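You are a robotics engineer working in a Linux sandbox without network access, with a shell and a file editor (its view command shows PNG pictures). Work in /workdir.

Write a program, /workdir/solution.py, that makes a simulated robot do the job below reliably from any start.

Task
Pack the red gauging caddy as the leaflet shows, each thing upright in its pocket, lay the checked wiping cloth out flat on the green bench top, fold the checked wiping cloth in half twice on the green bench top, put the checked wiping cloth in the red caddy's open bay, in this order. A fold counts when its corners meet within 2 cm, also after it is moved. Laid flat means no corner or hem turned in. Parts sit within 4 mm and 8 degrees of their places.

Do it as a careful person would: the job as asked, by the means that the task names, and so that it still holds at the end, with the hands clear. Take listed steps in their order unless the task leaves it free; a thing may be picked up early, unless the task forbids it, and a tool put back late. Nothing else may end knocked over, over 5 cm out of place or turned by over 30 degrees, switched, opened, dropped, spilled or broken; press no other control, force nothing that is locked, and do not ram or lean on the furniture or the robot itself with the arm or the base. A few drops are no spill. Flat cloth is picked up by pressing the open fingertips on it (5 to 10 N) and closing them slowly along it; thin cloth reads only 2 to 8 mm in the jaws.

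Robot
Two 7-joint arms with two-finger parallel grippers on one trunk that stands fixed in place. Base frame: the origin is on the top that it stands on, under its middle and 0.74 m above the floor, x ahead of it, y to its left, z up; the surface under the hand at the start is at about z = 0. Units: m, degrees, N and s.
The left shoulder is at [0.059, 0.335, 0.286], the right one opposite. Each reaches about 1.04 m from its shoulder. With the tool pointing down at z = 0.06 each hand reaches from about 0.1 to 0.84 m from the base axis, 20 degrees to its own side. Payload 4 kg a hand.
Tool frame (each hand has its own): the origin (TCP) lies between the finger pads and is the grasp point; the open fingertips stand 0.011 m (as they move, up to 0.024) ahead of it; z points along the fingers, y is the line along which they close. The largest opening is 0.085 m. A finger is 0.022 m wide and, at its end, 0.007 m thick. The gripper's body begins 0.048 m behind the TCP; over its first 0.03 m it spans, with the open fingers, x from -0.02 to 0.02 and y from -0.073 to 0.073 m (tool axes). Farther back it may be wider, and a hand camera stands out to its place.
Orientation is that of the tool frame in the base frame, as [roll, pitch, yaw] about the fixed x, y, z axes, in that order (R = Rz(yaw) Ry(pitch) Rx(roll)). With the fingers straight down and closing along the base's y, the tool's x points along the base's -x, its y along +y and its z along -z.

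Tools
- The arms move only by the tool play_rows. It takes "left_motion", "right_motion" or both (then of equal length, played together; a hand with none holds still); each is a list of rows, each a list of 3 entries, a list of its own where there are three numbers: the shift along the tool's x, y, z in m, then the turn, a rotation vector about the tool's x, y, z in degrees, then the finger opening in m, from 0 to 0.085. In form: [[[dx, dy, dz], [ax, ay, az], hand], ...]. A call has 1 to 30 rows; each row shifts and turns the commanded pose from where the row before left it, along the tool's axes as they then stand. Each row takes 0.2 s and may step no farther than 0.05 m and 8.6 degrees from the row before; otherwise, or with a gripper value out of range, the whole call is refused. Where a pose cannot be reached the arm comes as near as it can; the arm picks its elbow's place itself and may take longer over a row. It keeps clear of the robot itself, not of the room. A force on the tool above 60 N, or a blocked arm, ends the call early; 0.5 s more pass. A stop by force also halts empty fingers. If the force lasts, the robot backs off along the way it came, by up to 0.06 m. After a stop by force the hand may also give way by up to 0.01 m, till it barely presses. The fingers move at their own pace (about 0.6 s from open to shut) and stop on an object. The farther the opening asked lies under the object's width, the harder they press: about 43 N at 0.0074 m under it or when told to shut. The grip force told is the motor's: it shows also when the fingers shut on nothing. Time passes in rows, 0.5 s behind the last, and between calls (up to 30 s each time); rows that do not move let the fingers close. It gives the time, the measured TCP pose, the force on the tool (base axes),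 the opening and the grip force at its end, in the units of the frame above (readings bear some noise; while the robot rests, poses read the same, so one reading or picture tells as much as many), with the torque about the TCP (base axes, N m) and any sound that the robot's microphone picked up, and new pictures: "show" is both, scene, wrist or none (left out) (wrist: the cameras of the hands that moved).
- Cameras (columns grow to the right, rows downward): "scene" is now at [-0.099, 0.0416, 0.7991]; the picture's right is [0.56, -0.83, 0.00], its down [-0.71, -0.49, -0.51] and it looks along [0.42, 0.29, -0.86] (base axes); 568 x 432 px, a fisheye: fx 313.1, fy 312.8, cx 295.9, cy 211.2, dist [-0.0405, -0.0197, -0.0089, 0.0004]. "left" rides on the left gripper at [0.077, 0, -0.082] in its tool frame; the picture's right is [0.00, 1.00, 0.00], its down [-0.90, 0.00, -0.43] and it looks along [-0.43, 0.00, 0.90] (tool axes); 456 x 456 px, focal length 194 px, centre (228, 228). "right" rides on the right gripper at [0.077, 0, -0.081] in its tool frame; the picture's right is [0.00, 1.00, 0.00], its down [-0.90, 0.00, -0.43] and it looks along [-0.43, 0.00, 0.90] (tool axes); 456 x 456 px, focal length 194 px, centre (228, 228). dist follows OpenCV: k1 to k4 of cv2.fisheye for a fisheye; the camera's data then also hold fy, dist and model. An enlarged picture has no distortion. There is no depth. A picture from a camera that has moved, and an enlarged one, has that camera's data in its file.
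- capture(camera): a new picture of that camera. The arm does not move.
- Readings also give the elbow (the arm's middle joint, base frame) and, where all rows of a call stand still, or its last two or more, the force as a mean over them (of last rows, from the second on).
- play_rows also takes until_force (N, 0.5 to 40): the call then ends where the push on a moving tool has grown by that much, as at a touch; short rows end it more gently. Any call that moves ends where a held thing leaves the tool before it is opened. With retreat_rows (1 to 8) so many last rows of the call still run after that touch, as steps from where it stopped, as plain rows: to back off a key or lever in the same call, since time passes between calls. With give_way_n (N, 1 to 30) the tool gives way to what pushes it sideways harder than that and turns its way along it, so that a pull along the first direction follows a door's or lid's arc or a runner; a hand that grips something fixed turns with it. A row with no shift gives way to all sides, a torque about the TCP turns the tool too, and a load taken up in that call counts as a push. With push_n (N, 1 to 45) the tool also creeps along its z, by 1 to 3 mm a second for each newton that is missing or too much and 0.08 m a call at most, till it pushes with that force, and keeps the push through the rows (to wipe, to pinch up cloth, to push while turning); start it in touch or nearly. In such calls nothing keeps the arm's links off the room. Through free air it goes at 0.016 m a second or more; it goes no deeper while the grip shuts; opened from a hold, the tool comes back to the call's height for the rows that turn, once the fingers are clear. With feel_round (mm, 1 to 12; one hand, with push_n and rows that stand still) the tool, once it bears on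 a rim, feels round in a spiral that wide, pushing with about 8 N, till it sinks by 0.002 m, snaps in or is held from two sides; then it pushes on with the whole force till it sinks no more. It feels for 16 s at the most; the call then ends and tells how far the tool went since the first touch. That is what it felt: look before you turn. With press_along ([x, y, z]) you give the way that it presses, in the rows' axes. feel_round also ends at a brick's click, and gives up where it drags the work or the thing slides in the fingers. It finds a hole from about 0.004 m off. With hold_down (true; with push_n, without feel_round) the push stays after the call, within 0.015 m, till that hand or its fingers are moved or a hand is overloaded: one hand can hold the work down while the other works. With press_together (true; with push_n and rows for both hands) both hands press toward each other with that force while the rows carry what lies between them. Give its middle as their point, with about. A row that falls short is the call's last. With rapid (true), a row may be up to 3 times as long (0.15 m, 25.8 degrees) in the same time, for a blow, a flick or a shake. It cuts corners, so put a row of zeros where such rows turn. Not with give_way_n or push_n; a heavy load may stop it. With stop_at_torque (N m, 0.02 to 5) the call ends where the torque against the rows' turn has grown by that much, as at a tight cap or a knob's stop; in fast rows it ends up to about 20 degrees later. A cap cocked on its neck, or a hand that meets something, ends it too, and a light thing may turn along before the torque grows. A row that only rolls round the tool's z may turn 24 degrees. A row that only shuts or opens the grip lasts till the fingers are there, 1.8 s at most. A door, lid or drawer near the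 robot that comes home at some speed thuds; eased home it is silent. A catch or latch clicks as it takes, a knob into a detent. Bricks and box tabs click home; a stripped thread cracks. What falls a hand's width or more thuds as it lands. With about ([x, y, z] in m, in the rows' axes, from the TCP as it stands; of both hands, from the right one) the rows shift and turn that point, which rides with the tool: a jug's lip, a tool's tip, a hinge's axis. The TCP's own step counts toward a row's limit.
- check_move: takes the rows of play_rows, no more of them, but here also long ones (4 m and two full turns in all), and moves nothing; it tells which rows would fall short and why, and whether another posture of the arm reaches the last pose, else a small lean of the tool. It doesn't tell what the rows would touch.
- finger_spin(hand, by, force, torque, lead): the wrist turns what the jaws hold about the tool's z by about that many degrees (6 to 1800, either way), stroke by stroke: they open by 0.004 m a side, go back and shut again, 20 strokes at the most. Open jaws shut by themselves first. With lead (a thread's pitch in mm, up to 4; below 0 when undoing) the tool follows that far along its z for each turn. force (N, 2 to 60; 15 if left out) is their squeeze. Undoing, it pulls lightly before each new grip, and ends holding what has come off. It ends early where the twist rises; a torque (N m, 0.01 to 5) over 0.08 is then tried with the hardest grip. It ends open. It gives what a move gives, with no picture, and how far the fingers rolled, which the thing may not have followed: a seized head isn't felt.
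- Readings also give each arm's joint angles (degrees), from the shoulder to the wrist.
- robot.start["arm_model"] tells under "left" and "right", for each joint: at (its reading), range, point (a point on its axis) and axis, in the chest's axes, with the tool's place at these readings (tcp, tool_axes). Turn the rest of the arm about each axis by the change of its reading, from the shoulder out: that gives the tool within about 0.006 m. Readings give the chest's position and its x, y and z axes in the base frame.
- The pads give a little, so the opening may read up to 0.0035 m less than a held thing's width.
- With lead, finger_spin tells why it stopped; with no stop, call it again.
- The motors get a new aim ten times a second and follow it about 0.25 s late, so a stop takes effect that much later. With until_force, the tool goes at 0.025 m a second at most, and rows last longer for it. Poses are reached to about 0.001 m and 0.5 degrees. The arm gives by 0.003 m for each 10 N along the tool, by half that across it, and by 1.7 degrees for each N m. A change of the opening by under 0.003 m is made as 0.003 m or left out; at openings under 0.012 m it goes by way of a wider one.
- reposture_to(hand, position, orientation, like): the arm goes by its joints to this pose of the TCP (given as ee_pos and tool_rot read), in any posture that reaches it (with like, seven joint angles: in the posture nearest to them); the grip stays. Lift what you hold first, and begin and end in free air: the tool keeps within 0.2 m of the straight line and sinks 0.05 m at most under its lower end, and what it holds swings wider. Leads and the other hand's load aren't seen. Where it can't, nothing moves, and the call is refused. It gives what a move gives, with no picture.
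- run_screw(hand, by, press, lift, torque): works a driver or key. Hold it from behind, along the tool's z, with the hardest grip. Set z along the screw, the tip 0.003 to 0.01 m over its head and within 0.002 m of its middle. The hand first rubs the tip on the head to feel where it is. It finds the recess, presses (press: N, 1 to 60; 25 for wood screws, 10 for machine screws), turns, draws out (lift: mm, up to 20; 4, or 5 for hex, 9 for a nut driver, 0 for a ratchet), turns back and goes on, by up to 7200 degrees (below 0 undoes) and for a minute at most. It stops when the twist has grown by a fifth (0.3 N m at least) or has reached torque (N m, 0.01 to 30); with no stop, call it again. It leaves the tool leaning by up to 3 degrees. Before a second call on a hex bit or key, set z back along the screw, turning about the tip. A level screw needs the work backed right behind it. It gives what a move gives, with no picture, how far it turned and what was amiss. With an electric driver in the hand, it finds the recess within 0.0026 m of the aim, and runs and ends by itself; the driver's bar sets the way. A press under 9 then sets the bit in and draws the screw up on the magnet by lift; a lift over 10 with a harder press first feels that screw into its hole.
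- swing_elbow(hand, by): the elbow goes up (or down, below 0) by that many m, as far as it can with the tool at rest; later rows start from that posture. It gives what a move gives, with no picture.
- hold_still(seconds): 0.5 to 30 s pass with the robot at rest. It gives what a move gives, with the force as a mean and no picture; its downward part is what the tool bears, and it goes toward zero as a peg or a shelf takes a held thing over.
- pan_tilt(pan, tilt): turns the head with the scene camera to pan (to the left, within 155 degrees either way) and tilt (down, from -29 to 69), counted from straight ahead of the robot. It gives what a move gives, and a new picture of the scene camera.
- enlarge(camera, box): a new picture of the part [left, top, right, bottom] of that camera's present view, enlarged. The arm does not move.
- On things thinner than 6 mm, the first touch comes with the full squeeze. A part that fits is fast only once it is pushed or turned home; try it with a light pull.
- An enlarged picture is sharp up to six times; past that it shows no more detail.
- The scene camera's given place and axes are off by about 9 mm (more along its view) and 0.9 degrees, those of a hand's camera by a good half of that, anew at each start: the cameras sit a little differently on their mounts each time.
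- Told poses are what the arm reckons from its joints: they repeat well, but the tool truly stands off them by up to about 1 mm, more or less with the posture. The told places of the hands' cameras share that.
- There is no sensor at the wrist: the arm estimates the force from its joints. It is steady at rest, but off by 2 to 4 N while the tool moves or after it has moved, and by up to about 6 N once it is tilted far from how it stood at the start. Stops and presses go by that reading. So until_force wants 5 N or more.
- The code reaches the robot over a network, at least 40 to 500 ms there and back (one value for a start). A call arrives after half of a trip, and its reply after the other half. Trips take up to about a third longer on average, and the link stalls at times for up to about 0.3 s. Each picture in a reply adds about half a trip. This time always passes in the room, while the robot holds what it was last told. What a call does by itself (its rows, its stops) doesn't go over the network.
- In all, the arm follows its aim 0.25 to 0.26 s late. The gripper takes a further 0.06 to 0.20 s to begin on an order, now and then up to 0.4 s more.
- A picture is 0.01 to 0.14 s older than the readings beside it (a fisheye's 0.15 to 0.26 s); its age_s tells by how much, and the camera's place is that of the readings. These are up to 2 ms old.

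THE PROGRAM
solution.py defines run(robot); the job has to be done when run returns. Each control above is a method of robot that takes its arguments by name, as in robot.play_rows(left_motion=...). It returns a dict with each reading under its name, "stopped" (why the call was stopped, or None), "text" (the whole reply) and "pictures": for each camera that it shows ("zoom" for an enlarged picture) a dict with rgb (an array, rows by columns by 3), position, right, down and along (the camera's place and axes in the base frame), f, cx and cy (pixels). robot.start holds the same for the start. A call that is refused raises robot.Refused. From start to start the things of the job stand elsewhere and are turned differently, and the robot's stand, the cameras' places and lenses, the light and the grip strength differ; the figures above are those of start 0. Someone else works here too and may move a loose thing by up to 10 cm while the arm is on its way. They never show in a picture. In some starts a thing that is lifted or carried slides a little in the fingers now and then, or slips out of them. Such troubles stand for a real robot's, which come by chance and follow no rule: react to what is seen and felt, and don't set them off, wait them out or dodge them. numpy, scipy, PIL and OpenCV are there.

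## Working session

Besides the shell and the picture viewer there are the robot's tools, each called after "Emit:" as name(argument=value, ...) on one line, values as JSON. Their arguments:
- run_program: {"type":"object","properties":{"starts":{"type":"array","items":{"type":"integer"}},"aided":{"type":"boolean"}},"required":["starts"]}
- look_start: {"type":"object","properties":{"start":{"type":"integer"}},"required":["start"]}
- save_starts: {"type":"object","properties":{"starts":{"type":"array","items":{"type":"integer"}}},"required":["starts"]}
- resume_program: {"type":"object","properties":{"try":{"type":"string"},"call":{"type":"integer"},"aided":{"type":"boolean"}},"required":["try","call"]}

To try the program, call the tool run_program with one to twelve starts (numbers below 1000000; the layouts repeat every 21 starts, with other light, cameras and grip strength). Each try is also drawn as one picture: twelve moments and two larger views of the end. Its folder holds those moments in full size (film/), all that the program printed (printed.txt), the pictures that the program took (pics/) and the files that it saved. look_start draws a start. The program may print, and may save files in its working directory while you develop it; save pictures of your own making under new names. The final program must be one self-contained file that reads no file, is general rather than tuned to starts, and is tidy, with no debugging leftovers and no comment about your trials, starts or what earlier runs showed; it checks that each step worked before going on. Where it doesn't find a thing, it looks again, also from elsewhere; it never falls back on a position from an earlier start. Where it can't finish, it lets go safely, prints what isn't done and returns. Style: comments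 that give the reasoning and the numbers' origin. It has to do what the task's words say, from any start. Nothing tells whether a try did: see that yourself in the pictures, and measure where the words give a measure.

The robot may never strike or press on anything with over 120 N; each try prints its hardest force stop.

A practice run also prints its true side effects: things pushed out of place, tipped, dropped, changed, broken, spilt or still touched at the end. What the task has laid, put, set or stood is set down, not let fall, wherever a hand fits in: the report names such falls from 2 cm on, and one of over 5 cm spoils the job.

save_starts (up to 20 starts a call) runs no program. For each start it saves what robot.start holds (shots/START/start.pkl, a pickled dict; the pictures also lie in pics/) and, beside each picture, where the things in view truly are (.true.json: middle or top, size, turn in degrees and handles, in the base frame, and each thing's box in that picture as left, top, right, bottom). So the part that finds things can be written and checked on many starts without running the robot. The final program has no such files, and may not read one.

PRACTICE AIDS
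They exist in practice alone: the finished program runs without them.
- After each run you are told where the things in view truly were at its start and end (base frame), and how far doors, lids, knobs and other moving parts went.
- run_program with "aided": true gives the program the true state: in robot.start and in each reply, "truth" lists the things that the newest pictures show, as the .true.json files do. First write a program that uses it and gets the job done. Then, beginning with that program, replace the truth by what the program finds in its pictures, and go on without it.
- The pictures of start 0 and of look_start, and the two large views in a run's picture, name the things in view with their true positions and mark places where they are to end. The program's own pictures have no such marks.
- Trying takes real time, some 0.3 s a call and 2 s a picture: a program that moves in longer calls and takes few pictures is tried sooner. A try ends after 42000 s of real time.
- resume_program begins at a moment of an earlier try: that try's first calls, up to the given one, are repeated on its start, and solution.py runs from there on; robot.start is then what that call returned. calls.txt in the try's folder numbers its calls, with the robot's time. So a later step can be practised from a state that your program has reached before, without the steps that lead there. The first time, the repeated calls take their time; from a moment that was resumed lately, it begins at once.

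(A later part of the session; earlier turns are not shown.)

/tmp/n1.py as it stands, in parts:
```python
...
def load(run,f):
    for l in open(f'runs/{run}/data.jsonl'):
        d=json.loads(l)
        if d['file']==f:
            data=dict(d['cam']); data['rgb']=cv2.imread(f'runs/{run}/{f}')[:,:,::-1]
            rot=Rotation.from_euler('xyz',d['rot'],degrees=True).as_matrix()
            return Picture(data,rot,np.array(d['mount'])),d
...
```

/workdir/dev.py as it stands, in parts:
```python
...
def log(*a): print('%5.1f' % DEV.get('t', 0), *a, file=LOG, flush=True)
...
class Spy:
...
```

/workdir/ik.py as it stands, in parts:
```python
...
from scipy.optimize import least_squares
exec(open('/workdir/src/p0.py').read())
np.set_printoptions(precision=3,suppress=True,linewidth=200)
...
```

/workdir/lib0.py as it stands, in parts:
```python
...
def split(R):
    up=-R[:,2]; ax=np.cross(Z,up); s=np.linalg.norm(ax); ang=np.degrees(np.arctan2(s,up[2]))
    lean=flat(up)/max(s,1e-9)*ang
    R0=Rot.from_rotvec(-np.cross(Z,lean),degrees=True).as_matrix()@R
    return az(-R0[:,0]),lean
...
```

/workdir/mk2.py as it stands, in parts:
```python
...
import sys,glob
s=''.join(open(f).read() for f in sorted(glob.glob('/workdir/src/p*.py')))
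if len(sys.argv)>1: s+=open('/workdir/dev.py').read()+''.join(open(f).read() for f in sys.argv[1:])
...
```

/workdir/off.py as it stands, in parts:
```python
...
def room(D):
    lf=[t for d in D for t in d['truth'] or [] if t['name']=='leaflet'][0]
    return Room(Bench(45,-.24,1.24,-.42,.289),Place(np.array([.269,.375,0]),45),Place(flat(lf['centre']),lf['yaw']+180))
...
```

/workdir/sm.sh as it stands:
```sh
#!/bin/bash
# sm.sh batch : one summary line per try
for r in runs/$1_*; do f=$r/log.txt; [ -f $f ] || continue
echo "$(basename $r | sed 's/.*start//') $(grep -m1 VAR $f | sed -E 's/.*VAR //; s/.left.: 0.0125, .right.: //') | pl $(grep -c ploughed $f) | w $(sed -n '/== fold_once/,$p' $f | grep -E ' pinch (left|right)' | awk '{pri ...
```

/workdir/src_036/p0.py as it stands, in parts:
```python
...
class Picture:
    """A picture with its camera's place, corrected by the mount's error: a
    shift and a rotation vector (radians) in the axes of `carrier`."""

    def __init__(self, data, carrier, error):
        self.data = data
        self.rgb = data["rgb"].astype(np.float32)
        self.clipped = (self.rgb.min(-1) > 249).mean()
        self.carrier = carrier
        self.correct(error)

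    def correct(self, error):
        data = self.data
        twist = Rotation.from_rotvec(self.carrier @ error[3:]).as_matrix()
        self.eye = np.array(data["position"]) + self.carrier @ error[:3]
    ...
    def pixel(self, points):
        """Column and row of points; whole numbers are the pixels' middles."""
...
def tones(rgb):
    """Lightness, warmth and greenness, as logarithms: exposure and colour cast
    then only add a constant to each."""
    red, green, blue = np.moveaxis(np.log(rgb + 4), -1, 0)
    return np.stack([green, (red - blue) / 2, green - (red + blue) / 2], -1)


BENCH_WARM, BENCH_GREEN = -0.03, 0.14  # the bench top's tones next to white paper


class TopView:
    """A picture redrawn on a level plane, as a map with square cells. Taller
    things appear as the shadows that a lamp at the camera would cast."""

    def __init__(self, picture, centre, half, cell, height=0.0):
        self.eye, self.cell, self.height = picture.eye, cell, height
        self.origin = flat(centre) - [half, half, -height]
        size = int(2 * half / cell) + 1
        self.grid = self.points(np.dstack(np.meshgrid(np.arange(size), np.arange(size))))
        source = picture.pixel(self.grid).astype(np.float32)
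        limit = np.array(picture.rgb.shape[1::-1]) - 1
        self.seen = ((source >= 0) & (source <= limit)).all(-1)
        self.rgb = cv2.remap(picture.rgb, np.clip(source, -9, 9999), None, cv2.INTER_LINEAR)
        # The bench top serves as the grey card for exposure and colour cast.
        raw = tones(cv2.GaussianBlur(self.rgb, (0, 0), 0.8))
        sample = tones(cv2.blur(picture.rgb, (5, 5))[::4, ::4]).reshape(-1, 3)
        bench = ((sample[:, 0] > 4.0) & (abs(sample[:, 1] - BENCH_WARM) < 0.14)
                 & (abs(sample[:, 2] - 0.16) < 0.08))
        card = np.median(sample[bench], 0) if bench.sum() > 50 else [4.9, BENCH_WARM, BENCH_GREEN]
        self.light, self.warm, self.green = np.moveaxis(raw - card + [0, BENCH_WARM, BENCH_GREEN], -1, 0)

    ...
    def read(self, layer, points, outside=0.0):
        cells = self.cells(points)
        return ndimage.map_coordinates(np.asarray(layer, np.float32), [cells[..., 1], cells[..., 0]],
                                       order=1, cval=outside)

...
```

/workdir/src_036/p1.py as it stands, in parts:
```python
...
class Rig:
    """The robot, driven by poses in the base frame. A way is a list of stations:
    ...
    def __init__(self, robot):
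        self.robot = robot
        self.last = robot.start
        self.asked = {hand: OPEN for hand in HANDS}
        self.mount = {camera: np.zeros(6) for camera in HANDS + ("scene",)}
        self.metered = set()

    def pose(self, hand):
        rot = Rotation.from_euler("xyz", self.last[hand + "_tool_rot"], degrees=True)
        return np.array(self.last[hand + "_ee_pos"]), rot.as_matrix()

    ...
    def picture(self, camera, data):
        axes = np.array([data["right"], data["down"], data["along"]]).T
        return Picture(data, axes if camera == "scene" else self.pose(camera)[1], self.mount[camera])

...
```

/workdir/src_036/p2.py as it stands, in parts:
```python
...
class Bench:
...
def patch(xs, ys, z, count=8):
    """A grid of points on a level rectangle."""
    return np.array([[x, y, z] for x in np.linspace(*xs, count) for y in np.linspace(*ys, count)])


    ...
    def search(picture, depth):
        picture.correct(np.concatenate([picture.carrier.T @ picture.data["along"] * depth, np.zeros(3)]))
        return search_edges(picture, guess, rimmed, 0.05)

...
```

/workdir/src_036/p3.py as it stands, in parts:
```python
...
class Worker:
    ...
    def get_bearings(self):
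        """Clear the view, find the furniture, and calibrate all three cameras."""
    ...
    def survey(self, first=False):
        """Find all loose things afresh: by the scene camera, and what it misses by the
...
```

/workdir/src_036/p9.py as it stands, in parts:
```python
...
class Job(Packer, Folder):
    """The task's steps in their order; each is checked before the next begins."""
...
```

View /tmp/a.png

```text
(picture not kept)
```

```bash
cd /workdir; cat runs/051_start143/log.txt; ls runs/051_start143 runs/051_start143/pics; sed -n '/== spread/,$p' runs/051_start147/log.txt | grep -v '#.* left \|#.* right ' | cut -c1-170; sed -n 143,168p src/p2.py
```

```text
  0.0 VAR 2 roll x 1 aside x 1.5
  1.2 GIVEUP the green bench top was not found
  1.2 TODO ['pack the caddy', 'lay the cloth flat', 'fold the cloth twice', 'put the cloth in the bay'] real 10.739839553833008
runs/051_start143:
calls.txt
data.jsonl
film
film.png
log.txt
p001_scene.png
p002_scene.png
pics
printed.txt
solution.py

runs/051_start143/pics:
000_left.json
000_left.png
000_right.json
000_right.png
000_scene.json
000_scene.png
001_scene.json
001_scene.png
002_scene.json
002_scene.png
342.7 == spread
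350.3 see #225 area 0.69 mid 834,60,0 edge 293.6 byaw 44.6 edge err -0.9
350.3   CL seen  826,120,2 635,167,14 887,-10,2 1011,-51,1 open 0.69 top 0.026
350.3   sheet 819,58,0 yaw 16.6 true in sheet 24,57 -146,157 45,-85 152,-160
350.3   flaps ['reach 213 err -0.1,-2.4', 'reach 172 err 0.4,-4.3']
360.3   slide 819,58,0 [('806,61,0', 7), ('792,98,0', 7)]
363.1 see #233 area 0.68 mid 809,96,0 edge 293.5 byaw 44.6 edge err -0.8
363.1   CL seen  798,154,6 600,177,8 868,35,2 994,6,1 open 0.68 top 0.024
363.1   sheet 795,91,0 yaw 22.0 true in sheet 26,58 -149,153 46,-80 153,-154
363.1   flaps ['reach 216 err -0.2,-2.7', 'reach 169 err -1.6,-4.3']
373.0   pinch left 848,26,0 w 2.4
390.3   CL turned  783,126,2 590,182,1 655,-127,13 960,-52,1 open 0.9 top 0.026
396.7 see #252 area 0.89 mid 762,46,0 edge 293.5 byaw 44.6 edge err -0.5
396.7   CL seen  783,126,2 590,182,1 655,-127,13 960,-52,1 open 0.9 top 0.026
396.7   sheet 775,55,0 yaw 10.2 true in sheet 21,68 -159,158 -149,-158 164,-139
396.7   flaps ['reach 168 err -1.8,-4.0']
405.9   CL brushed  889,247,3 590,182,1 656,-126,13 960,-54,1 open 0.99 top 0.013
409.7 see #258 area 0.97 mid 770,58,0 edge 293.5 byaw 44.6 edge err -0.5
409.7   CL seen  889,247,3 590,182,1 656,-126,13 960,-54,1 open 0.99 top 0.013
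409.7   sheet 768,60,0 yaw 12.8 true in sheet 159,156 -147,159 -150,-156 162,-153
409.7   flaps []
419.0   slide 627,149,0 [('605,162,0', 0)]
422.2 see #266 area 0.98 mid 754,66,0 edge 293.5 byaw 44.6 edge err -0.4
422.2   CL seen  878,253,3 571,194,1 639,-117,13 944,-47,1 open 1.0 top 0.013
422.2 == fold_once
422.2   sheet 756,66,0 yaw 10.8 true in sheet 155,161 -158,160 -150,-158 163,-147
422.2   fills True 2.8,0.8,0.2,9.2 beyond 2.5
431.2   slide 800,121,0 [('829,158,0', 0)]
433.7 see #274 area 0.98 mid 784,100,0 edge 293.5 byaw 44.6 edge err -0.6
433.7   CL seen  908,288,4 601,226,1 669,-82,13 973,-16,1 open 0.99 top 0.013
433.7   sheet 784,101,0 yaw 11.4 true in sheet 158,159 -155,159 -149,-157 162,-152
433.7   fills True 0.6,4.9,0.3,5.0 beyond 1.3
450.6   pinch left 927,133,0 w 2.4
450.6   CL pinched left #283 tip 930,132,5  928,272,3 617,231,1 692,-76,13 985,35,2 open 0.9 top 0.026
450.6   hem left sides [1 1] pinch - true middle -14.0,-1.2 hem len 311 [-32.  52.  10.  83.  -5.  27. -16.]
470.4   pinch right 660,77,0 w 2.4
470.4   CL pinched right #292 tip 661,80,9  923,272,4 612,214,1 665,-52,9 977,18,1 open 0.86 top 0.027
470.4   hem right sides [1 1] pinch - true middle 4.8,-1.3 hem len 316 [ 76.  80.  23.  29. -14.  34. -14.]
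475.0   CL both PAIRS 2-1 -2,-46 3-0 -17,-17 len 299 946,10,21 647,-56,6 657,-101,9 934,-11,29 open 0.13 top 0.175
475.0    SHORT2 right 0.8,-2.0,-7.2 [ 65.  58.  14.  53. -14.  27.   2.] None
481.8   CL both PAIRS 2-1 -4,-6 3-0 -22,11 len 302 949,28,1 644,-35,1 641,-42,10 925,34,3 open 0.49 top 0.034
481.8    NEAR right caddy 9
483.4   CL both PAIRS 2-1 -4,-7 3-0 -21,11 len 303 949,28,1 644,-35,1 642,-42,10 926,34,3 open 0.51 top 0.029
488.7   CL both PAIRS 2-1 -4,-7 3-0 -21,11 len 303 949,28,1 644,-35,1 642,-42,10 926,34,3 open 0.51 top 0.029
493.0   CL both PAIRS 2-1 -4,-7 3-0 -21,1 len 303 949,28,1 644,-35,1 642,-42,10 928,25,4 open 0.51 top 0.03
502.9 see #301 area 0.51 mid 777,66,0 edge 293.5 byaw 44.6 edge err -0.6
502.9   CL seen PAIRS 2-1 -4,-7 3-0 -21,1 len 303 949,28,1 644,-35,1 642,-42,10 928,25,4 open 0.51 top 0.03
502.9 == fold_again
502.9   rect 779,65,0 yaw 10.8 true in rect 160,-68 -151,-73 -154,-80 140,-68
502.9   fills True 0.7,0.1,1.7,11.5 beyond 4.8
516.6   slide 779,65,0 [('762,99,0', 79), ('737,149,0', 79)]
519.0 see #309 area 0.48 mid 735,135,0 edge 293.5 byaw 44.6 edge err -0.3
519.0   CL seen PAIRS 2-1 -4,-6 3-0 -20,2 len 299 810,303,-2 810,-4,1 817,-8,10 809,283,4 open 0.51 top 0.03
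519.0   rect 736,146,0 yaw 89.6 true in rect 157,-74 -150,-76 -153,-82 137,-72
519.0   fills True 0.4,0.5,2.0,1.3 beyond 6.6
529.8   overhang 764,289,2 w 1.5 True F [ 4.1 -0.4 -1.8] tip 765,290,2
529.8   CL gripped PAIRS 2-1 -4,-6 3-0 -21,2 len 300 810,304,1 810,-4,1 817,-8,10 809,283,4 open 0.51 top 0.03
545.3 see #319 area 0.28 mid 733,72,0 edge 293.5 byaw 44.6 edge err -0.3
545.3   CL seen PAIRS 2-1 -4,-5 3-0 88,-8 len 62 804,9,6 810,-6,1 817,-8,11 782,95,3 open 0.27 top 0.047
545.3 == stow
545.3   rect 735,71,0 yaw 89.6 true in rect -62,-69 -76,-76 -79,-82 24,-47
545.3   fills False 0.3,1.4,0.4,4.7 beyond 13.6
545.3 GIVEUP the cloth's fold is not neat
552.8    untwist left [-28.  24.  52.  74. -18.  90.  17.] > [-60.  20.   0.  73.   0.  88.   0.] True
552.8 TODO ['put the cloth in the bay'] real 2326.169355392456

def find_bench(picture):
    """The rectangle round the green that lies about the robot."""
    view = TopView(picture, np.array([0.35, 0.3, 0.0]), 1.0, 0.004)
    parts = view.blobs(view.opened(view.bench(), 0.03), 0.01)
    if not parts:
        return None
    # Arms and things cut the top into pieces; green farther off is something else.
    whole = parts[0]
    for part in parts[1:]:
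        if np.linalg.norm(part[:, None] - whole[None], axis=2).min() * view.cell < 0.3:
            whole = np.vstack([whole, part])
    box = view.points(cv2.boxPoints(cv2.minAreaRect(whole)))
    side = max(box[1] - box[0], box[2] - box[1], key=length)
    side = unit(side) * np.sign(side @ box.mean(0))
    along, across = box @ side, box @ left_of(side)
    return Bench(bearing(side), along.min(), along.max(), across.min(), across.max())


def patch(xs, ys, z, count=8):
    """A grid of points on a level rectangle."""
    return np.array([[x, y, z] for x in np.linspace(*xs, count) for y in np.linspace(*ys, count)])


def find_caddy(view):
    """The caddy from its red bay and the dark block of pockets beside it."""
```

```bash
cd /workdir; python mm.py /tmp/a.png 2 568 runs/051_start143/film/00*.png runs/051_start143/p002_scene.png 2>&1 | tail -2; cat mm.py
```

```text
import sys,cv2,numpy as np,glob
# usage: mm.py out cols size files...
out,cols,size=sys.argv[1],int(sys.argv[2]),int(sys.argv[3])
ims=[]
for f in sys.argv[4:]:
    im=cv2.imread(f); s=size/max(im.shape[:2])
    im=cv2.resize(im,None,fx=s,fy=s,interpolation=cv2.INTER_AREA if s<1 else cv2.INTER_CUBIC)
    c=np.zeros((size,size,3),np.uint8); c[:im.shape[0],:im.shape[1]]=im[:size,:size]
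    cv2.putText(c,f.split('/')[-1][:-4],(4,14),0,0.45,(0,255,255),1)
    ims.append(c)
while len(ims)%cols: ims.append(ims[0]*0)
cv2.imwrite(out,np.vstack([np.hstack(ims[i:i+cols]) for i in range(0,len(ims),cols)]))
```

View /workdir/runs/051_start143/p002_scene.png

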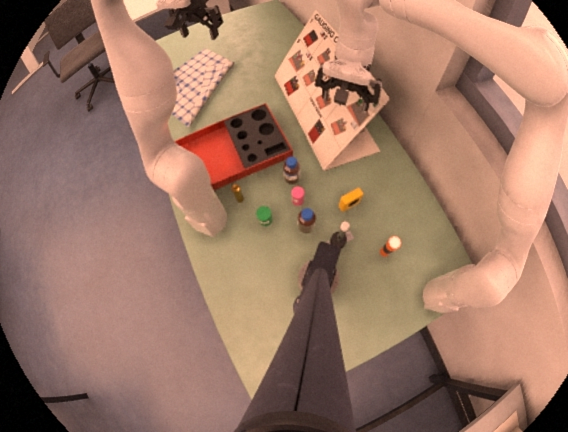

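```bash
cd /workdir; cat > t34.py <<'E'
# bench tones per start and camera, from known bench places
import glob,json,cv2,sys
exec(''.join(open(f).read() for f in sorted(glob.glob('/workdir/src/p*.py'))))
BM = np.array([[1, 1, 0], [-1, 1, 0], [0, 0, 2 ** .5]]) / 2 ** .5
seen={}
for d in sorted(glob.glob('runs/*_start*'))+sorted(glob.glob('shots/*')):
    s=d.split('start')[-1].split('/')[-1]
    if s in seen or not glob.glob(d+'/pics/000_scene.png'): continue
    if int(d[5:8])>=37 and int(d[5:8])<=50 and int(d[5:8])!=44 if d.startswith('runs') else False: continue
    row=[]
    for cam in ('scene','left','right'):
        try: data=json.load(open(f'{d}/pics/000_{cam}.json')); data['rgb']=cv2.imread(f'{d}/pics/000_{cam}.png')[:,:,::-1]
        except Exception as e: row=None; break
        p=Picture(data,np.eye(3),np.zeros(6)); t=tones(cv2.blur(p.rgb,(5,5)))
        pts=patch((-.1,1.2),(-.35,.25),0,40)@BM; px=p.pixel(pts); ok=(px>0).all(1)&(px<np.array(p.rgb.shape[1::-1])-1).all(1); q=t[px[ok,1].astype(int),px[ok,0].astype(int)]
        g=q[(q[:,2]>np.percentile(q[:,2],70)-.04)&(q[:,0]>3.8)]; row.append(np.median(g,0))
    if row: seen[s]=np.array(row); seen[s+'d']=None; del seen[s+'d']
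A=np.array(list(seen.values())); K=list(seen); print(len(A))
for c,cam in enumerate(('scene','left','right')):
    for j,n in enumerate(('light','warm','green')): print(cam,n,np.percentile(A[:,c,j],(0,2,10,50,90,98,100)).round(3))
o=np.argsort(A[:,0,1])
for i in list(o[:5])+list(o[-8:]): print(K[i],A[i].round(2).tolist())
E
python t34.py
```

```text
137
scene light [4.686 4.751 4.86  4.987 5.131 5.199 5.27 ]
scene warm [-0.108 -0.096 -0.083 -0.048 -0.008  0.018  0.218]
scene green [0.065 0.107 0.118 0.131 0.148 0.153 0.157]
left light [4.774 4.852 4.958 5.091 5.237 5.335 5.442]
left warm [-0.103 -0.096 -0.08  -0.051 -0.019  0.005  0.031]
left green [0.093 0.113 0.121 0.135 0.15  0.158 0.162]
right light [4.854 4.921 4.962 5.113 5.239 5.333 5.381]
right warm [-0.13  -0.098 -0.073 -0.044 -0.01   0.008  0.07 ]
right green [0.097 0.106 0.113 0.129 0.143 0.153 0.172]
57 [[4.889999866485596, -0.10999999940395355, 0.14000000059604645], [4.920000076293945, -0.10000000149011612, 0.09000000357627869], [5.010000228881836, -0.07999999821186066, 0.15000000596046448]]
135 [[4.889999866485596, -0.10000000149011612, 0.11999999731779099], [5.0, -0.07999999821186066, 0.15000000596046448], [5.079999923706055, -0.07000000029802322, 0.12999999523162842]]
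142 [[4.789999961853027, -0.10000000149011612, 0.14000000059604645], [5.039999961853027, -0.07000000029802322, 0.14000000059604645], [4.96999979019165, -0.10999999940395355, 0.14000000059604645]]
62 [[5.210000038146973, -0.10000000149011612, 0.11999999731779099], [5.139999866485596, -0.09000000357627869, 0.12999999523162842], [5.099999904632568, -0.12999999523162842, 0.12999999523162842]]
104 [[5.269999980926514, -0.09000000357627869, 0.12999999523162842], [5.199999809265137, -0.09000000357627869, 0.14000000059604645], [5.260000228881836, -0.05000000074505806, 0.11999999731779099]]
83 [[5.0, 0.0, 0.14000000059604645], [4.96999979019165, -0.05000000074505806, 0.1599999964237213], [5.110000133514404, -0.029999999329447746, 0.1599999964237213]]
84 [[4.980000019073486, 0.009999999776482582, 0.11999999731779099], [4.96999979019165, -0.009999999776482582, 0.12999999523162842], [5.010000228881836, -0.029999999329447746, 0.12999999523162842]]
19 [[5.079999923706055, 0.009999999776482582, 0.11999999731779099], [5.059999942779541, -0.03999999910593033, 0.12999999523162842], [5.179999828338623, -0.03999999910593033, 0.14000000059604645]]
111 [[4.96999979019165, 0.009999999776482582, 0.12999999523162842], [5.130000114440918, -0.029999999329447746, 0.15000000596046448], [5.010000228881836, 0.009999999776482582, 0.12999999523162842]]
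26 [[4.96999979019165, 0.009999999776482582, 0.12999999523162842], [5.230000019073486, -0.019999999552965164, 0.11999999731779099], [5.159999847412109, -0.0, 0.10999999940395355]]
1 [[4.96999979019165, 0.029999999329447746, 0.12999999523162842], [5.090000152587891, -0.019999999552965164, 0.14000000059604645], [5.239999771118164, -0.009999999776482582, 0.12999999523162842]]
100 [[4.949999809265137, 0.029999999329447746, 0.12999999523162842], [5.239999771118164, -0.03999999910593033, 0.14000000059604645], [5.309999942779541, -0.029999999329447746, 0.15000000596046448]]
143 [[5.039999961853027, 0.2199999988079071, 0.07000000029802322], [5.28000020980835, -0.05999999865889549, 0.14000000059604645], [5.230000019073486, -0.05999999865889549, 0.11999999731779099]]
```

```bash
cd /workdir; python mm.py /tmp/a.png 4 400 $(ls runs/051_start147/p2{66,74,83,92}_*Z.png runs/051_start147/p30[19]_*Z.png runs/051_start147/p319_*Z.png runs/051_start148/p2[67]?_leftZ.png | head -8); for b in 035 036 044 051; do ./sm.sh $b | cut -d'|' -f1,3,4 | cut -c1-90; done
```

```text
103 1 {0.019} provoke True | w l2.5 r2.5 | M1 -4,-5 0,-7 
104 11 {0.019} provoke False | w l2.4 r2.4 | M1 -4,-6 -1,-3 
105 8 {0.019} provoke False | w l4.4 r2.3 | M1 -4,-9 1,-5 
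106 10 {0.01} provoke False | w l4.1 r0.0 r3.0 | M1 -7,-6 -0,-6 
107 6 {0.019} provoke False | w l3.1 r2.3 | M1 -4,-6 -2,-8 
108 3 {0.019} provoke True | w | M1  
109 4 {0.024} provoke True | w | M1  
110 0 {0.01} provoke False | w l4.8 r2.6 | M1 -6,-7 -4,-9 
111 9 {0.024} provoke False | w l2.4 r4.0 | M1 -8,-4 -6,-7 
112 2 {0.024} provoke True | w l2.3 r2.3 | M1 -3,-7 -8,-6 
113 7 {0.024} provoke False | w l2.4 r2.4 | M1 -5,-8 -2,-5 
114 5 {0.01} provoke False | w l2.5 r0.0 r2.5 | M1 -6,-5 1,-4 
115 10 whole | w l2.5 r2.5 | M1 -6,-8 -3,-6 
116 0 even | w l2.4 r2.4 | M1 -4,-5 -1,-8 
117 11 whole | w l4.0 r2.4 | M1 -7,-7 -2,-8 
118 7 whole | w l4.0 r2.4 | M1 -5,-9 -1,-3 
119 9 wedge | w l2.3 r2.1 | M1 -1,-6 5,1 
120 6 whole | w l2.4 r3.5 | M1 -4,-7 -3,-3 
121 8 even | w l2.6 r2.9 | M1 -5,-8 0,-6 
122 2 whole | w l2.6 r2.9 | M1 -4,-10 -1,-6 
123 1 wedge | w l5.7 r2.7 | M1 -35,-40 1,-3 
124 5 wedge | w l2.4 r2.7 | M1 -21,-23 2,-7 
125 3 whole | w l4.5 r2.4 | M1 -4,-11 1,-5 
126 4 even | w l3.4 r2.3 | M1 -35,-42 -0,-8 
127 8 aside x 1.25 | w l4.0 r2.5 | M1 -2,-9 -1,-4 
128 9 aside x 0.7 | w l2.3 r4.6 | M1 -4,-7 -3,-7 
130 1 aside x 1 | w l3.6 r2.5 | M1 -2,-10 0,1 
131 0 aside x 0.7 | w l2.9 r2.9 | M1 -6,-9 -0,-5 
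132 11 aside x 1.25 | w l3.7 r4.7 | M1 -6,-8 -1,-8 
133 3 aside x 0.7 | w l2.8 r2.5 | M1 -6,-9 -2,-6 
134 5 aside x 1.25 | w l2.9 r2.3 | M1 -7,-7 -2,-6 
135 2 aside x 1.25 | w l2.5 r2.5 | M1 -3,-8 -9,5 
136 10 aside x 1 | w l3.6 r2.4 | M1 -6,-10 -2,-4 
137 4 aside x 1 | w l3.4 r2.3 | M1 -7,-8 -1,-4 
138 6 aside x 0.7 | w l3.4 r2.3 | M1 -6,-7 0,-6 
139 7 aside x 1 | w l4.0 r4.3 | M1 -4,-9 0,-4 
140 8 roll x 1 aside x 1.5 | w l4.8 r2.5 | M1 -5,-9 0,-6 
141 5 roll x 1 aside x 1.5 | w l3.6 r2.4 | M1 -4,-7 1,-5 
142 9 roll x 1 aside x 1 | w l3.6 r4.0 | M1 -5,-8 0,-4 
143 2 roll x 1 aside x 1.5 | w | M1  
145 7 roll x 1 aside x 1.25 | w l2.4 r2.4 | M1 -5,-6 -3,-9 
146 6 roll x 1 aside x 1 | w l4.0 r2.5 | M1 -2,-7 1,-4 
147 0 roll x 1 aside x 1 | w l2.4 r2.4 | M1 -4,-7 -21,1 
148 1 roll x 1 aside x 1.25 | w l3.6 r2.8 | M1 -7,-7 -4,-9 
149 4 roll x 1 aside x 1.25 | w l4.0 r4.3 | M1 -4,-7 -2,-6 
151 3 roll x 1 aside x 1 | w l2.6 r2.9 | M1 -3,-12 -5,-1 
```

View /tmp/a.png

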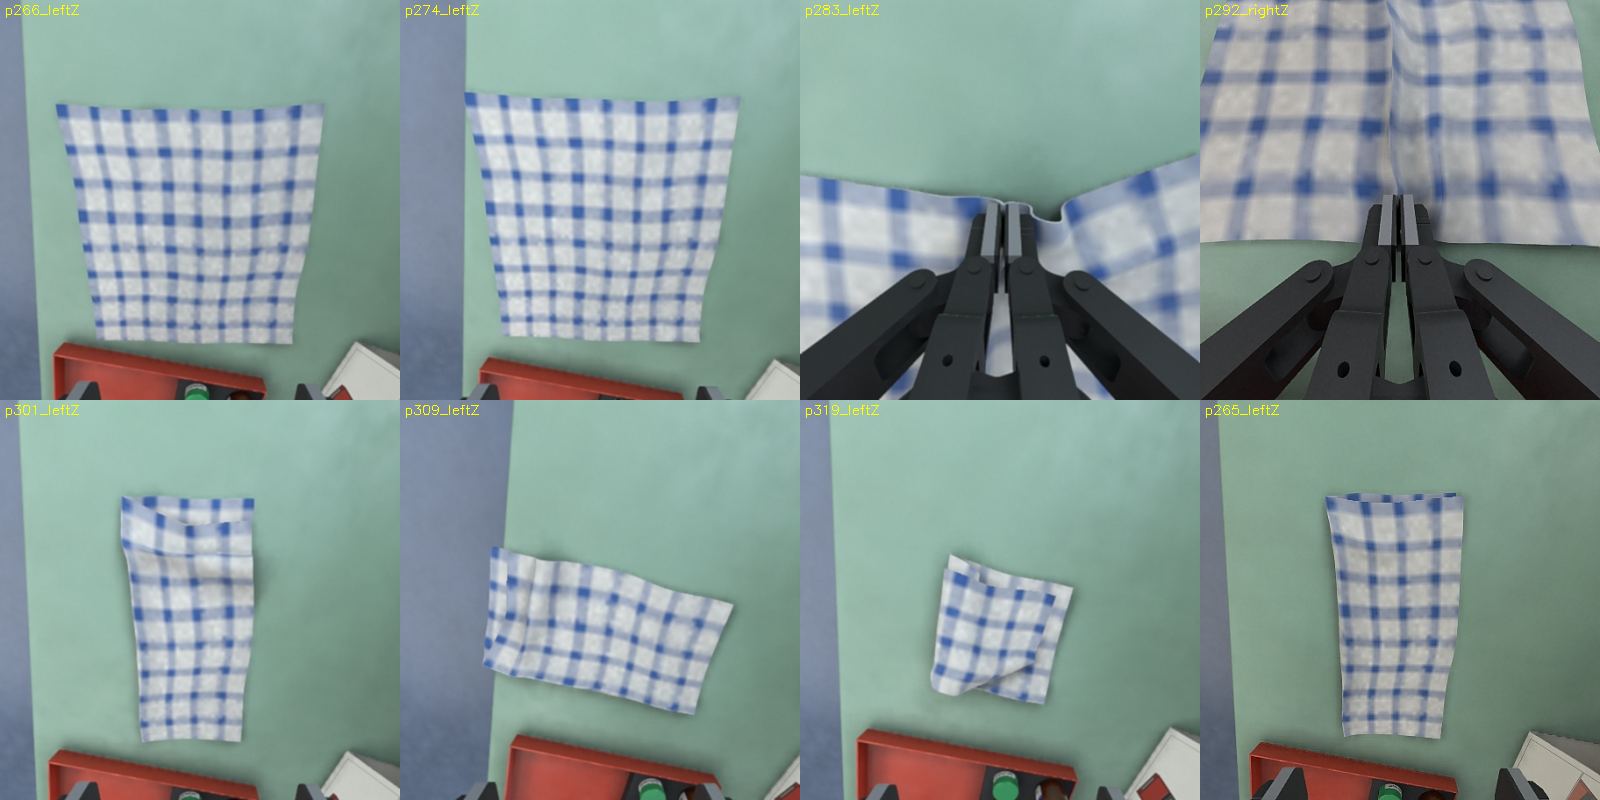

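```bash
cd /workdir; cat > t35.py <<'E'
import glob,re,sys,cv2,numpy as np
ims=[]
for b in sys.argv[2:]:
  for f in sorted(glob.glob(f'runs/{b}_*/log.txt')):
    L=open(f).read().split('== fold_once')
    if len(L)<2: continue
    L=L[1].split('\n'); prev=None; out=[]; m1=''
    for l in L:
        if ' CL ' not in l: continue
        c=np.array([[float(x) for x in t.split(',')] for t in re.findall(r'-?\d+,-?\d+,-?\d+',l)][-4:])
        if 'pinched '+sys.argv[1] in l:
            n=int(re.search(r'#(\d+)',l)[1]); e=(prev[0]+prev[3]-prev[1]-prev[2])[:2]; e/=np.linalg.norm(e); d=np.array([-e[1],e[0]])
            out.append((n,' '.join('%3.0f,%3.0f'%((c[i]-prev[i])[:2]@e,(c[i]-prev[i])[:2]@d) for i in range(4))))
        if 'seen PAIRS' in l and not m1: m1=' '.join(l.split()[5:8:2])
        prev=c
    s=f.split('start')[1].split('/')[0]
    for n,t in out[-1:]:
        print(s,t,'|',m1)
        im=cv2.resize(cv2.imread(glob.glob(f.replace('log.txt','p%03d_*Z.png'%n))[0]),(260,260))[40:190]; cv2.putText(im,s+' '+m1,(2,12),0,.42,(0,0,200),1); ims.append(im)
while len(ims)%6: ims.append(ims[0]*0)
cv2.imwrite('/tmp/a.png',np.vstack([np.hstack(ims[i:i+6]) for i in range(0,len(ims),6)]))
E
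python t35.py left 036 044 051
```

```text
115  11,-21  11,  2   5, -0   9, 23 | -6,-8 -3,-6
116  14,-19  13,  0  20,  1  19, 39 | -4,-5 -1,-8
117  12,-18  12,  1  20, -0  18, 47 | -7,-7 -2,-8
118  12,-18  12,  2  13,  1  13, 37 | -5,-9 -1,-3
119  14,-20  16,  2  20, -0  21, 40 | -1,-6 5,1
120  15,-21  14,  1  26,  1  22, 49 | -4,-7 -3,-3
121  13,-19  11,  2   5,  0  10, 25 | -5,-8 0,-6
122  12,-20  11,  2   7,  1  10, 23 | -4,-10 -1,-6
123  10,-16   9,  2   6, -1   8, 23 | -35,-40 1,-3
124  16,-20  16,  1  19, -2  18, 36 | -21,-23 2,-7
125  12,-17  13,  2  16,  1  16, 35 | -4,-11 1,-5
126  12,-16  11,  1  13, -0  13, 35 | -35,-42 -0,-8
127  12,-21  12,  4   5,  0   9, 22 | -2,-9 -1,-4
128  16,-21  15,  1  22,  1  22, 43 | -4,-7 -3,-7
130  10,-20   9,  2   7, -1  12, 28 | -2,-10 0,1
131  13,-19  12,  3  10,  0  12, 27 | -6,-9 -0,-5
132  11,-19  11,  2  10, -0  14, 35 | -6,-8 -1,-8
133  12,-21  12,  3   3,  1   6, 19 | -6,-9 -2,-6
134  12,-19  12,  2   9,  1   9, 22 | -7,-7 -2,-6
135  12,-19  13,  3  20,  2  20, 41 | -3,-8 -9,5
136   9,-19  10,  1  12, -1  14, 35 | -6,-10 -2,-4
137  14,-20  13,  2   7, -0  10, 21 | -7,-8 -1,-4
138  10,-20  10,  2   8, -1  11, 29 | -6,-7 0,-6
139  12,-19  12,  2   8, -0  12, 34 | -4,-9 0,-4
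140  10,-16   9,  3  10,  0  11, 31 | -5,-9 0,-6
141  12,-20  13,  2  13, -0  15, 34 | -4,-7 1,-5
142  14,-18  13,  2  22,  0  21, 51 | -5,-8 0,-4
145  15,-20  15,  0  19,  1  19, 39 | -5,-6 -3,-9
146  12,-19  13,  2  13, -1  16, 36 | -2,-7 1,-4
147  16,-20  17,  2  24,  1  22, 47 | -4,-7 -21,1
148  14,-21  14,  0  25,  1  21, 56 | -7,-7 -4,-9
149  12,-22  13,  3  11,  0  14, 33 | -4,-7 -2,-6
151  14,-19  15,  1  22,  2  20, 43 | -3,-12 -5,-1
```

View /tmp/a.png

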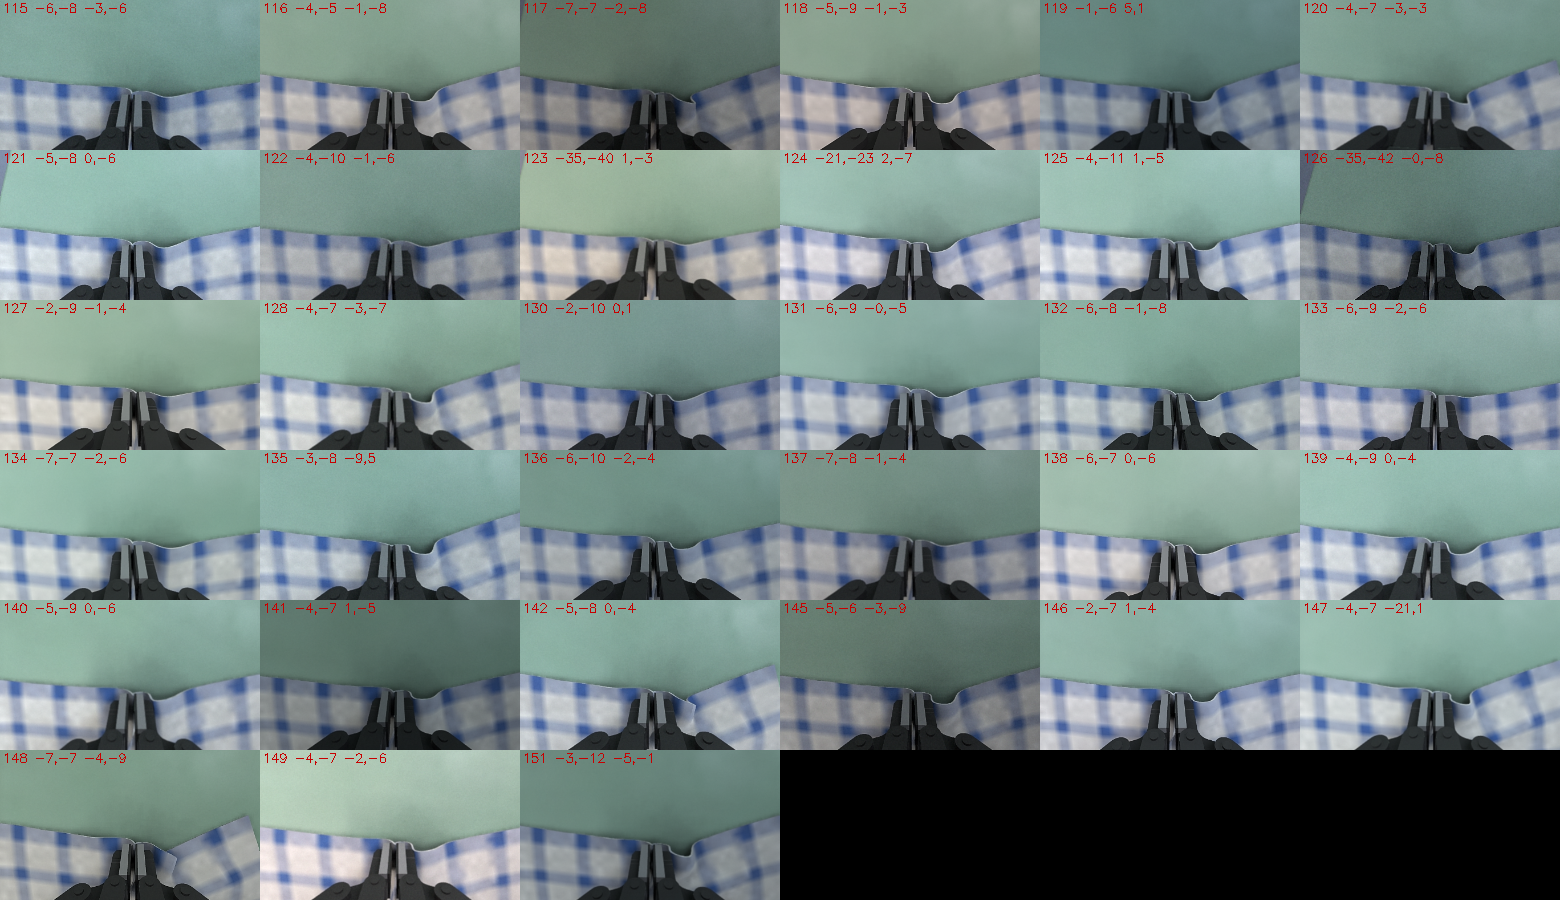

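```bash
cd /workdir; grep -n "rgb" src/p2.py src/p3.py; python - <<'E'
s=open('src/p0.py').read()
s=s.replace('''    shift and a rotation vector (radians) in the axes of `carrier`."""

    def __init__(self, data, carrier, error):
        self.data = data
''','''    shift and a rotation vector (radians) in the axes of `carrier`. `card` holds
    the bench top's tones as this camera shows them."""

    def __init__(self, data, carrier, error, card):
        self.data, self.card = data, card
''')
s=s.replace('''BENCH_WARM, BENCH_GREEN = -0.03, 0.14  # the bench top's tones next to white paper
''','''BENCH_WARM, BENCH_GREEN = -0.03, 0.14  # the bench top's tones next to white paper


def bench_tones(rgb, about=None):
    """The bench top serves as the grey card for exposure and colour cast. Without a hint
    it is taken to be the greenest tenth of the picture, less its small vivid things."""
    sample = tones(cv2.blur(np.float32(rgb), (5, 5))[::4, ::4]).reshape(-1, 3)
    sample = sample[sample[:, 0] > 4.0]
    if about is None:
        about = np.median(sample[np.argsort(-sample[:, 2])[len(sample) // 50:len(sample) // 10]], 0) - [0, 0, 0.015]
    bench = (abs(sample[:, 1] - about[1]) < 0.14) & (abs(sample[:, 2] - about[2] - 0.03) < 0.08)
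    return np.median(sample[bench], 0) if bench.sum() > 50 else about
''')
a=s.index("        # The bench top serves as the grey card for exposure and colour cast.\n        raw"); b=s.index("        self.light, self.warm, self.green =")
s=s[:a]+"        raw, card = tones(cv2.GaussianBlur(self.rgb, (0, 0), 0.8)), bench_tones(picture.rgb, picture.card)\n"+s[b:]
open('src/p0.py','w').write(s)
s=open('src/p1.py').read()
s=s.replace('''        self.metered = set()
''','''        self.card = {camera: bench_tones(robot.start["pictures"][camera]["rgb"]) for camera in self.mount}
        self.metered = set()
''')
s=s.replace('''        return Picture(data, axes if camera == "scene" else self.pose(camera)[1], self.mount[camera])''','''        carrier = axes if camera == "scene" else self.pose(camera)[1]
        return Picture(data, carrier, self.mount[camera], self.card[camera])''')
open('src/p1.py','w').write(s)
s=open('t34.py').read()
s=s.replace("p=Picture(data,np.eye(3),np.zeros(6));","p=Picture(data,np.eye(3),np.zeros(6),None);").replace("row.append(np.median(g,0))","row.append(bench_tones(data['rgb'])-np.median(g,0))")
s=s[:s.index("o=np.argsort")]+"print(A[K.index('143')].round(3))\n"
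open('t36.py','w').write(s)
E
python t36.py; grep -ln "Picture(" *.py | tr '\n' ' '
cat > x6.py <<'E'
def run(robot):
    rig = DEV['rig'] = Rig(Spy(robot)); w = DEV['worker'] = Job(rig); log(rig.card)
    w.get_bearings(); w.survey(first=True); log(w.room.bench)
E
python mk2.py devc.py x6.py
```

```text
src/p2.py:226:    white = (view.light > 0.08) & (np.hypot(view.green, view.warm) < 0.09) | (view.rgb.min(-1) > 248)
src/p2.py:295:def edge_layers(rgb):
src/p2.py:297:    logs = np.log(rgb + 5)
src/p2.py:307:    for layer in edge_layers(view.rgb):
src/p2.py:328:                  for layer in edge_layers(picture.rgb))
137
scene light [-0.122 -0.081 -0.039 -0.01   0.014  0.023  0.026]
scene warm [-0.001 -0.     0.001  0.005  0.01   0.012  0.014]
scene green [-0.002 -0.002 -0.     0.002  0.006  0.007  0.008]
left light [-0.04  -0.022 -0.005  0.02   0.07   0.092  0.107]
left warm [-0.     0.001  0.002  0.005  0.007  0.009  0.011]
left green [-0.01  -0.007 -0.004 -0.002 -0.     0.001  0.001]
right light [-0.07  -0.06  -0.049 -0.018  0.002  0.031  0.049]
right warm [-0.003 -0.002 -0.     0.002  0.006  0.007  0.01 ]
right green [-0.003 -0.002 -0.001  0.002  0.005  0.007  0.007]
[[-0.037  0.003  0.004]
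 [ 0.002  0.003 -0.002]
 [-0.026 -0.     0.004]]
cv.py fake.py fake2.py off.py solution.py t1.py t2.py t3.py t34.py t36.py t4.py t6.py 
```

Emit:
run_program(starts=[143], aided=true)

```text
start 143: the program ran to its end; ended at 122 s after 66 calls; force stops 0; side effects: none; picture: runs/052_start143/film.png
truly, at the start (base frame, m): dip bottle middle [0.254, 0.161, 0.048], turned -105.0 degrees; dip bottle middle [0.131, 0.076, 0.048], turned 149.0 degrees; dip tape middle [0.229, -0.015, 0.032], turned 49.0 degrees; water paste tub middle [0.11, 0.185, 0.026], turned -101.0 degrees; fuel paste tub middle [0.192, 0.121, 0.029], turned -144.0 degrees; dip weight middle [0.142, 0.275, 0.044], turned -171.0 degrees; safety torch middle [0.13, -0.147, 0.048], turned -151.0 degrees; cased thermometer middle [0.117, -0.018, 0.072], turned -135.0 degrees; checked wiping cloth middle [0.515, 0.634, 0.004], its own corners [[0.467, 0.667, 0.002], [0.315, 0.542, 0.014], [0.606, 0.639, 0.002], [0.714, 0.715, 0.001]], 70% lying open; green bench top top [0.403, 0.304, 0.0], turned -135.0 degrees; red caddy's open bay top [0.218, 0.425, 0.004], turned -135.0 degrees; leaflet middle [0.524, 0.15, 0.133], turned -139.0 degrees; gauging caddy middle [0.269, 0.375, 0.019], turned -135.0 degrees
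truly, at the end (base frame, m): dip bottle middle [0.254, 0.161, 0.048], turned -105.0 degrees; dip bottle middle [0.131, 0.076, 0.048], turned 149.0 degrees; dip tape middle [0.229, -0.015, 0.032], turned 49.0 degrees; water paste tub middle [0.11, 0.185, 0.026], turned -101.0 degrees; fuel paste tub middle [0.192, 0.121, 0.029], turned -144.0 degrees; dip weight middle [0.142, 0.275, 0.044], turned -171.0 degrees; safety torch middle [0.13, -0.147, 0.048], turned -151.0 degrees; cased thermometer middle [0.117, -0.018, 0.072], turned -135.0 degrees; checked wiping cloth middle [0.515, 0.634, 0.004], its own corners [[0.467, 0.667, 0.002], [0.315, 0.542, 0.014], [0.606, 0.639, 0.002], [0.714, 0.715, 0.001]], 70% lying open; green bench top top [0.403, 0.304, 0.0], turned -135.0 degrees; red caddy's open bay top [0.218, 0.425, 0.004], turned -135.0 degrees; leaflet middle [0.524, 0.15, 0.133], turned -139.0 degrees; gauging caddy middle [0.269, 0.375, 0.019], turned -135.0 degrees
```

```bash
cd /workdir; cat runs/052_start143/log.txt | cut -c1-300; cat runs/052_start143/printed.txt | tail -5; python mm.py /tmp/a.png 5 300 runs/052_start143/pics/000_*.png $(ls runs/052_start143/p*scene*.png | head -12)
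```

```text
  0.0 {'left': array([ 5.3, -0.1,  0.1], dtype=float32), 'right': array([ 5.2, -0.1,  0.1], dtype=float32), 'scene': array([5. , 0.2, 0.1], dtype=float32)}
 25.9 calibrate [_ _ _] (297.7,384.4,0.0 y44.2) [0.004 0.004 0.008 0.008 0.008 0.008] -> [0.3,0.2,1.2,2.8,3.8,-0.4 (269.7,374.6,0.0 y44.7) 0.9624]
 44.1 calibrate [_ _ _] (269.7,374.6,0.0 y44.7) [0.004 0.004 0.008 0.008 0.008 0.008] -> [-7.7,1.1,6.8,4.5,-4.3,0.2 (268.4,374.0,0.0 y45.4) 0.9978]
 44.1 calibrate [_] (268.4,374.0,0.0 y45.4) [0.006 0.006 0.012 0.012 0.012 0.012] True -> [2.6,11.0,-18.6,-13.1,-1.2,0.1 (268.4,374.0,0.0 y45.4) 1]
 56.1    untwist left [-28.  24.  53.  75. -19.  90.  18.] > [-61.  20.   0.  73.  -0.  88.   1.] True
121.6 survey [('te tub', '0.4,1.3'), ('bottle', '2.5,0.7'), ('bottle', '-0.8,-0.4'), ('weight', '-1.0,-3.0'), ('te tub', '2.6,0.7'), ('p tape', '0.6,-0.3'), (' torch', '-0.6,-0.4')] missing ['cased thermometer'] (529.4,150.0,0.0 y41.3)
121.6 Bench(yaw=45.27414191939006, near=np.float64(-0.25133459926933055), far=np.float64(1.2531277552289397), wall=np.float64(-0.4373185836840639), edge=np.float64(0.2870481421607736), sighted=())
```

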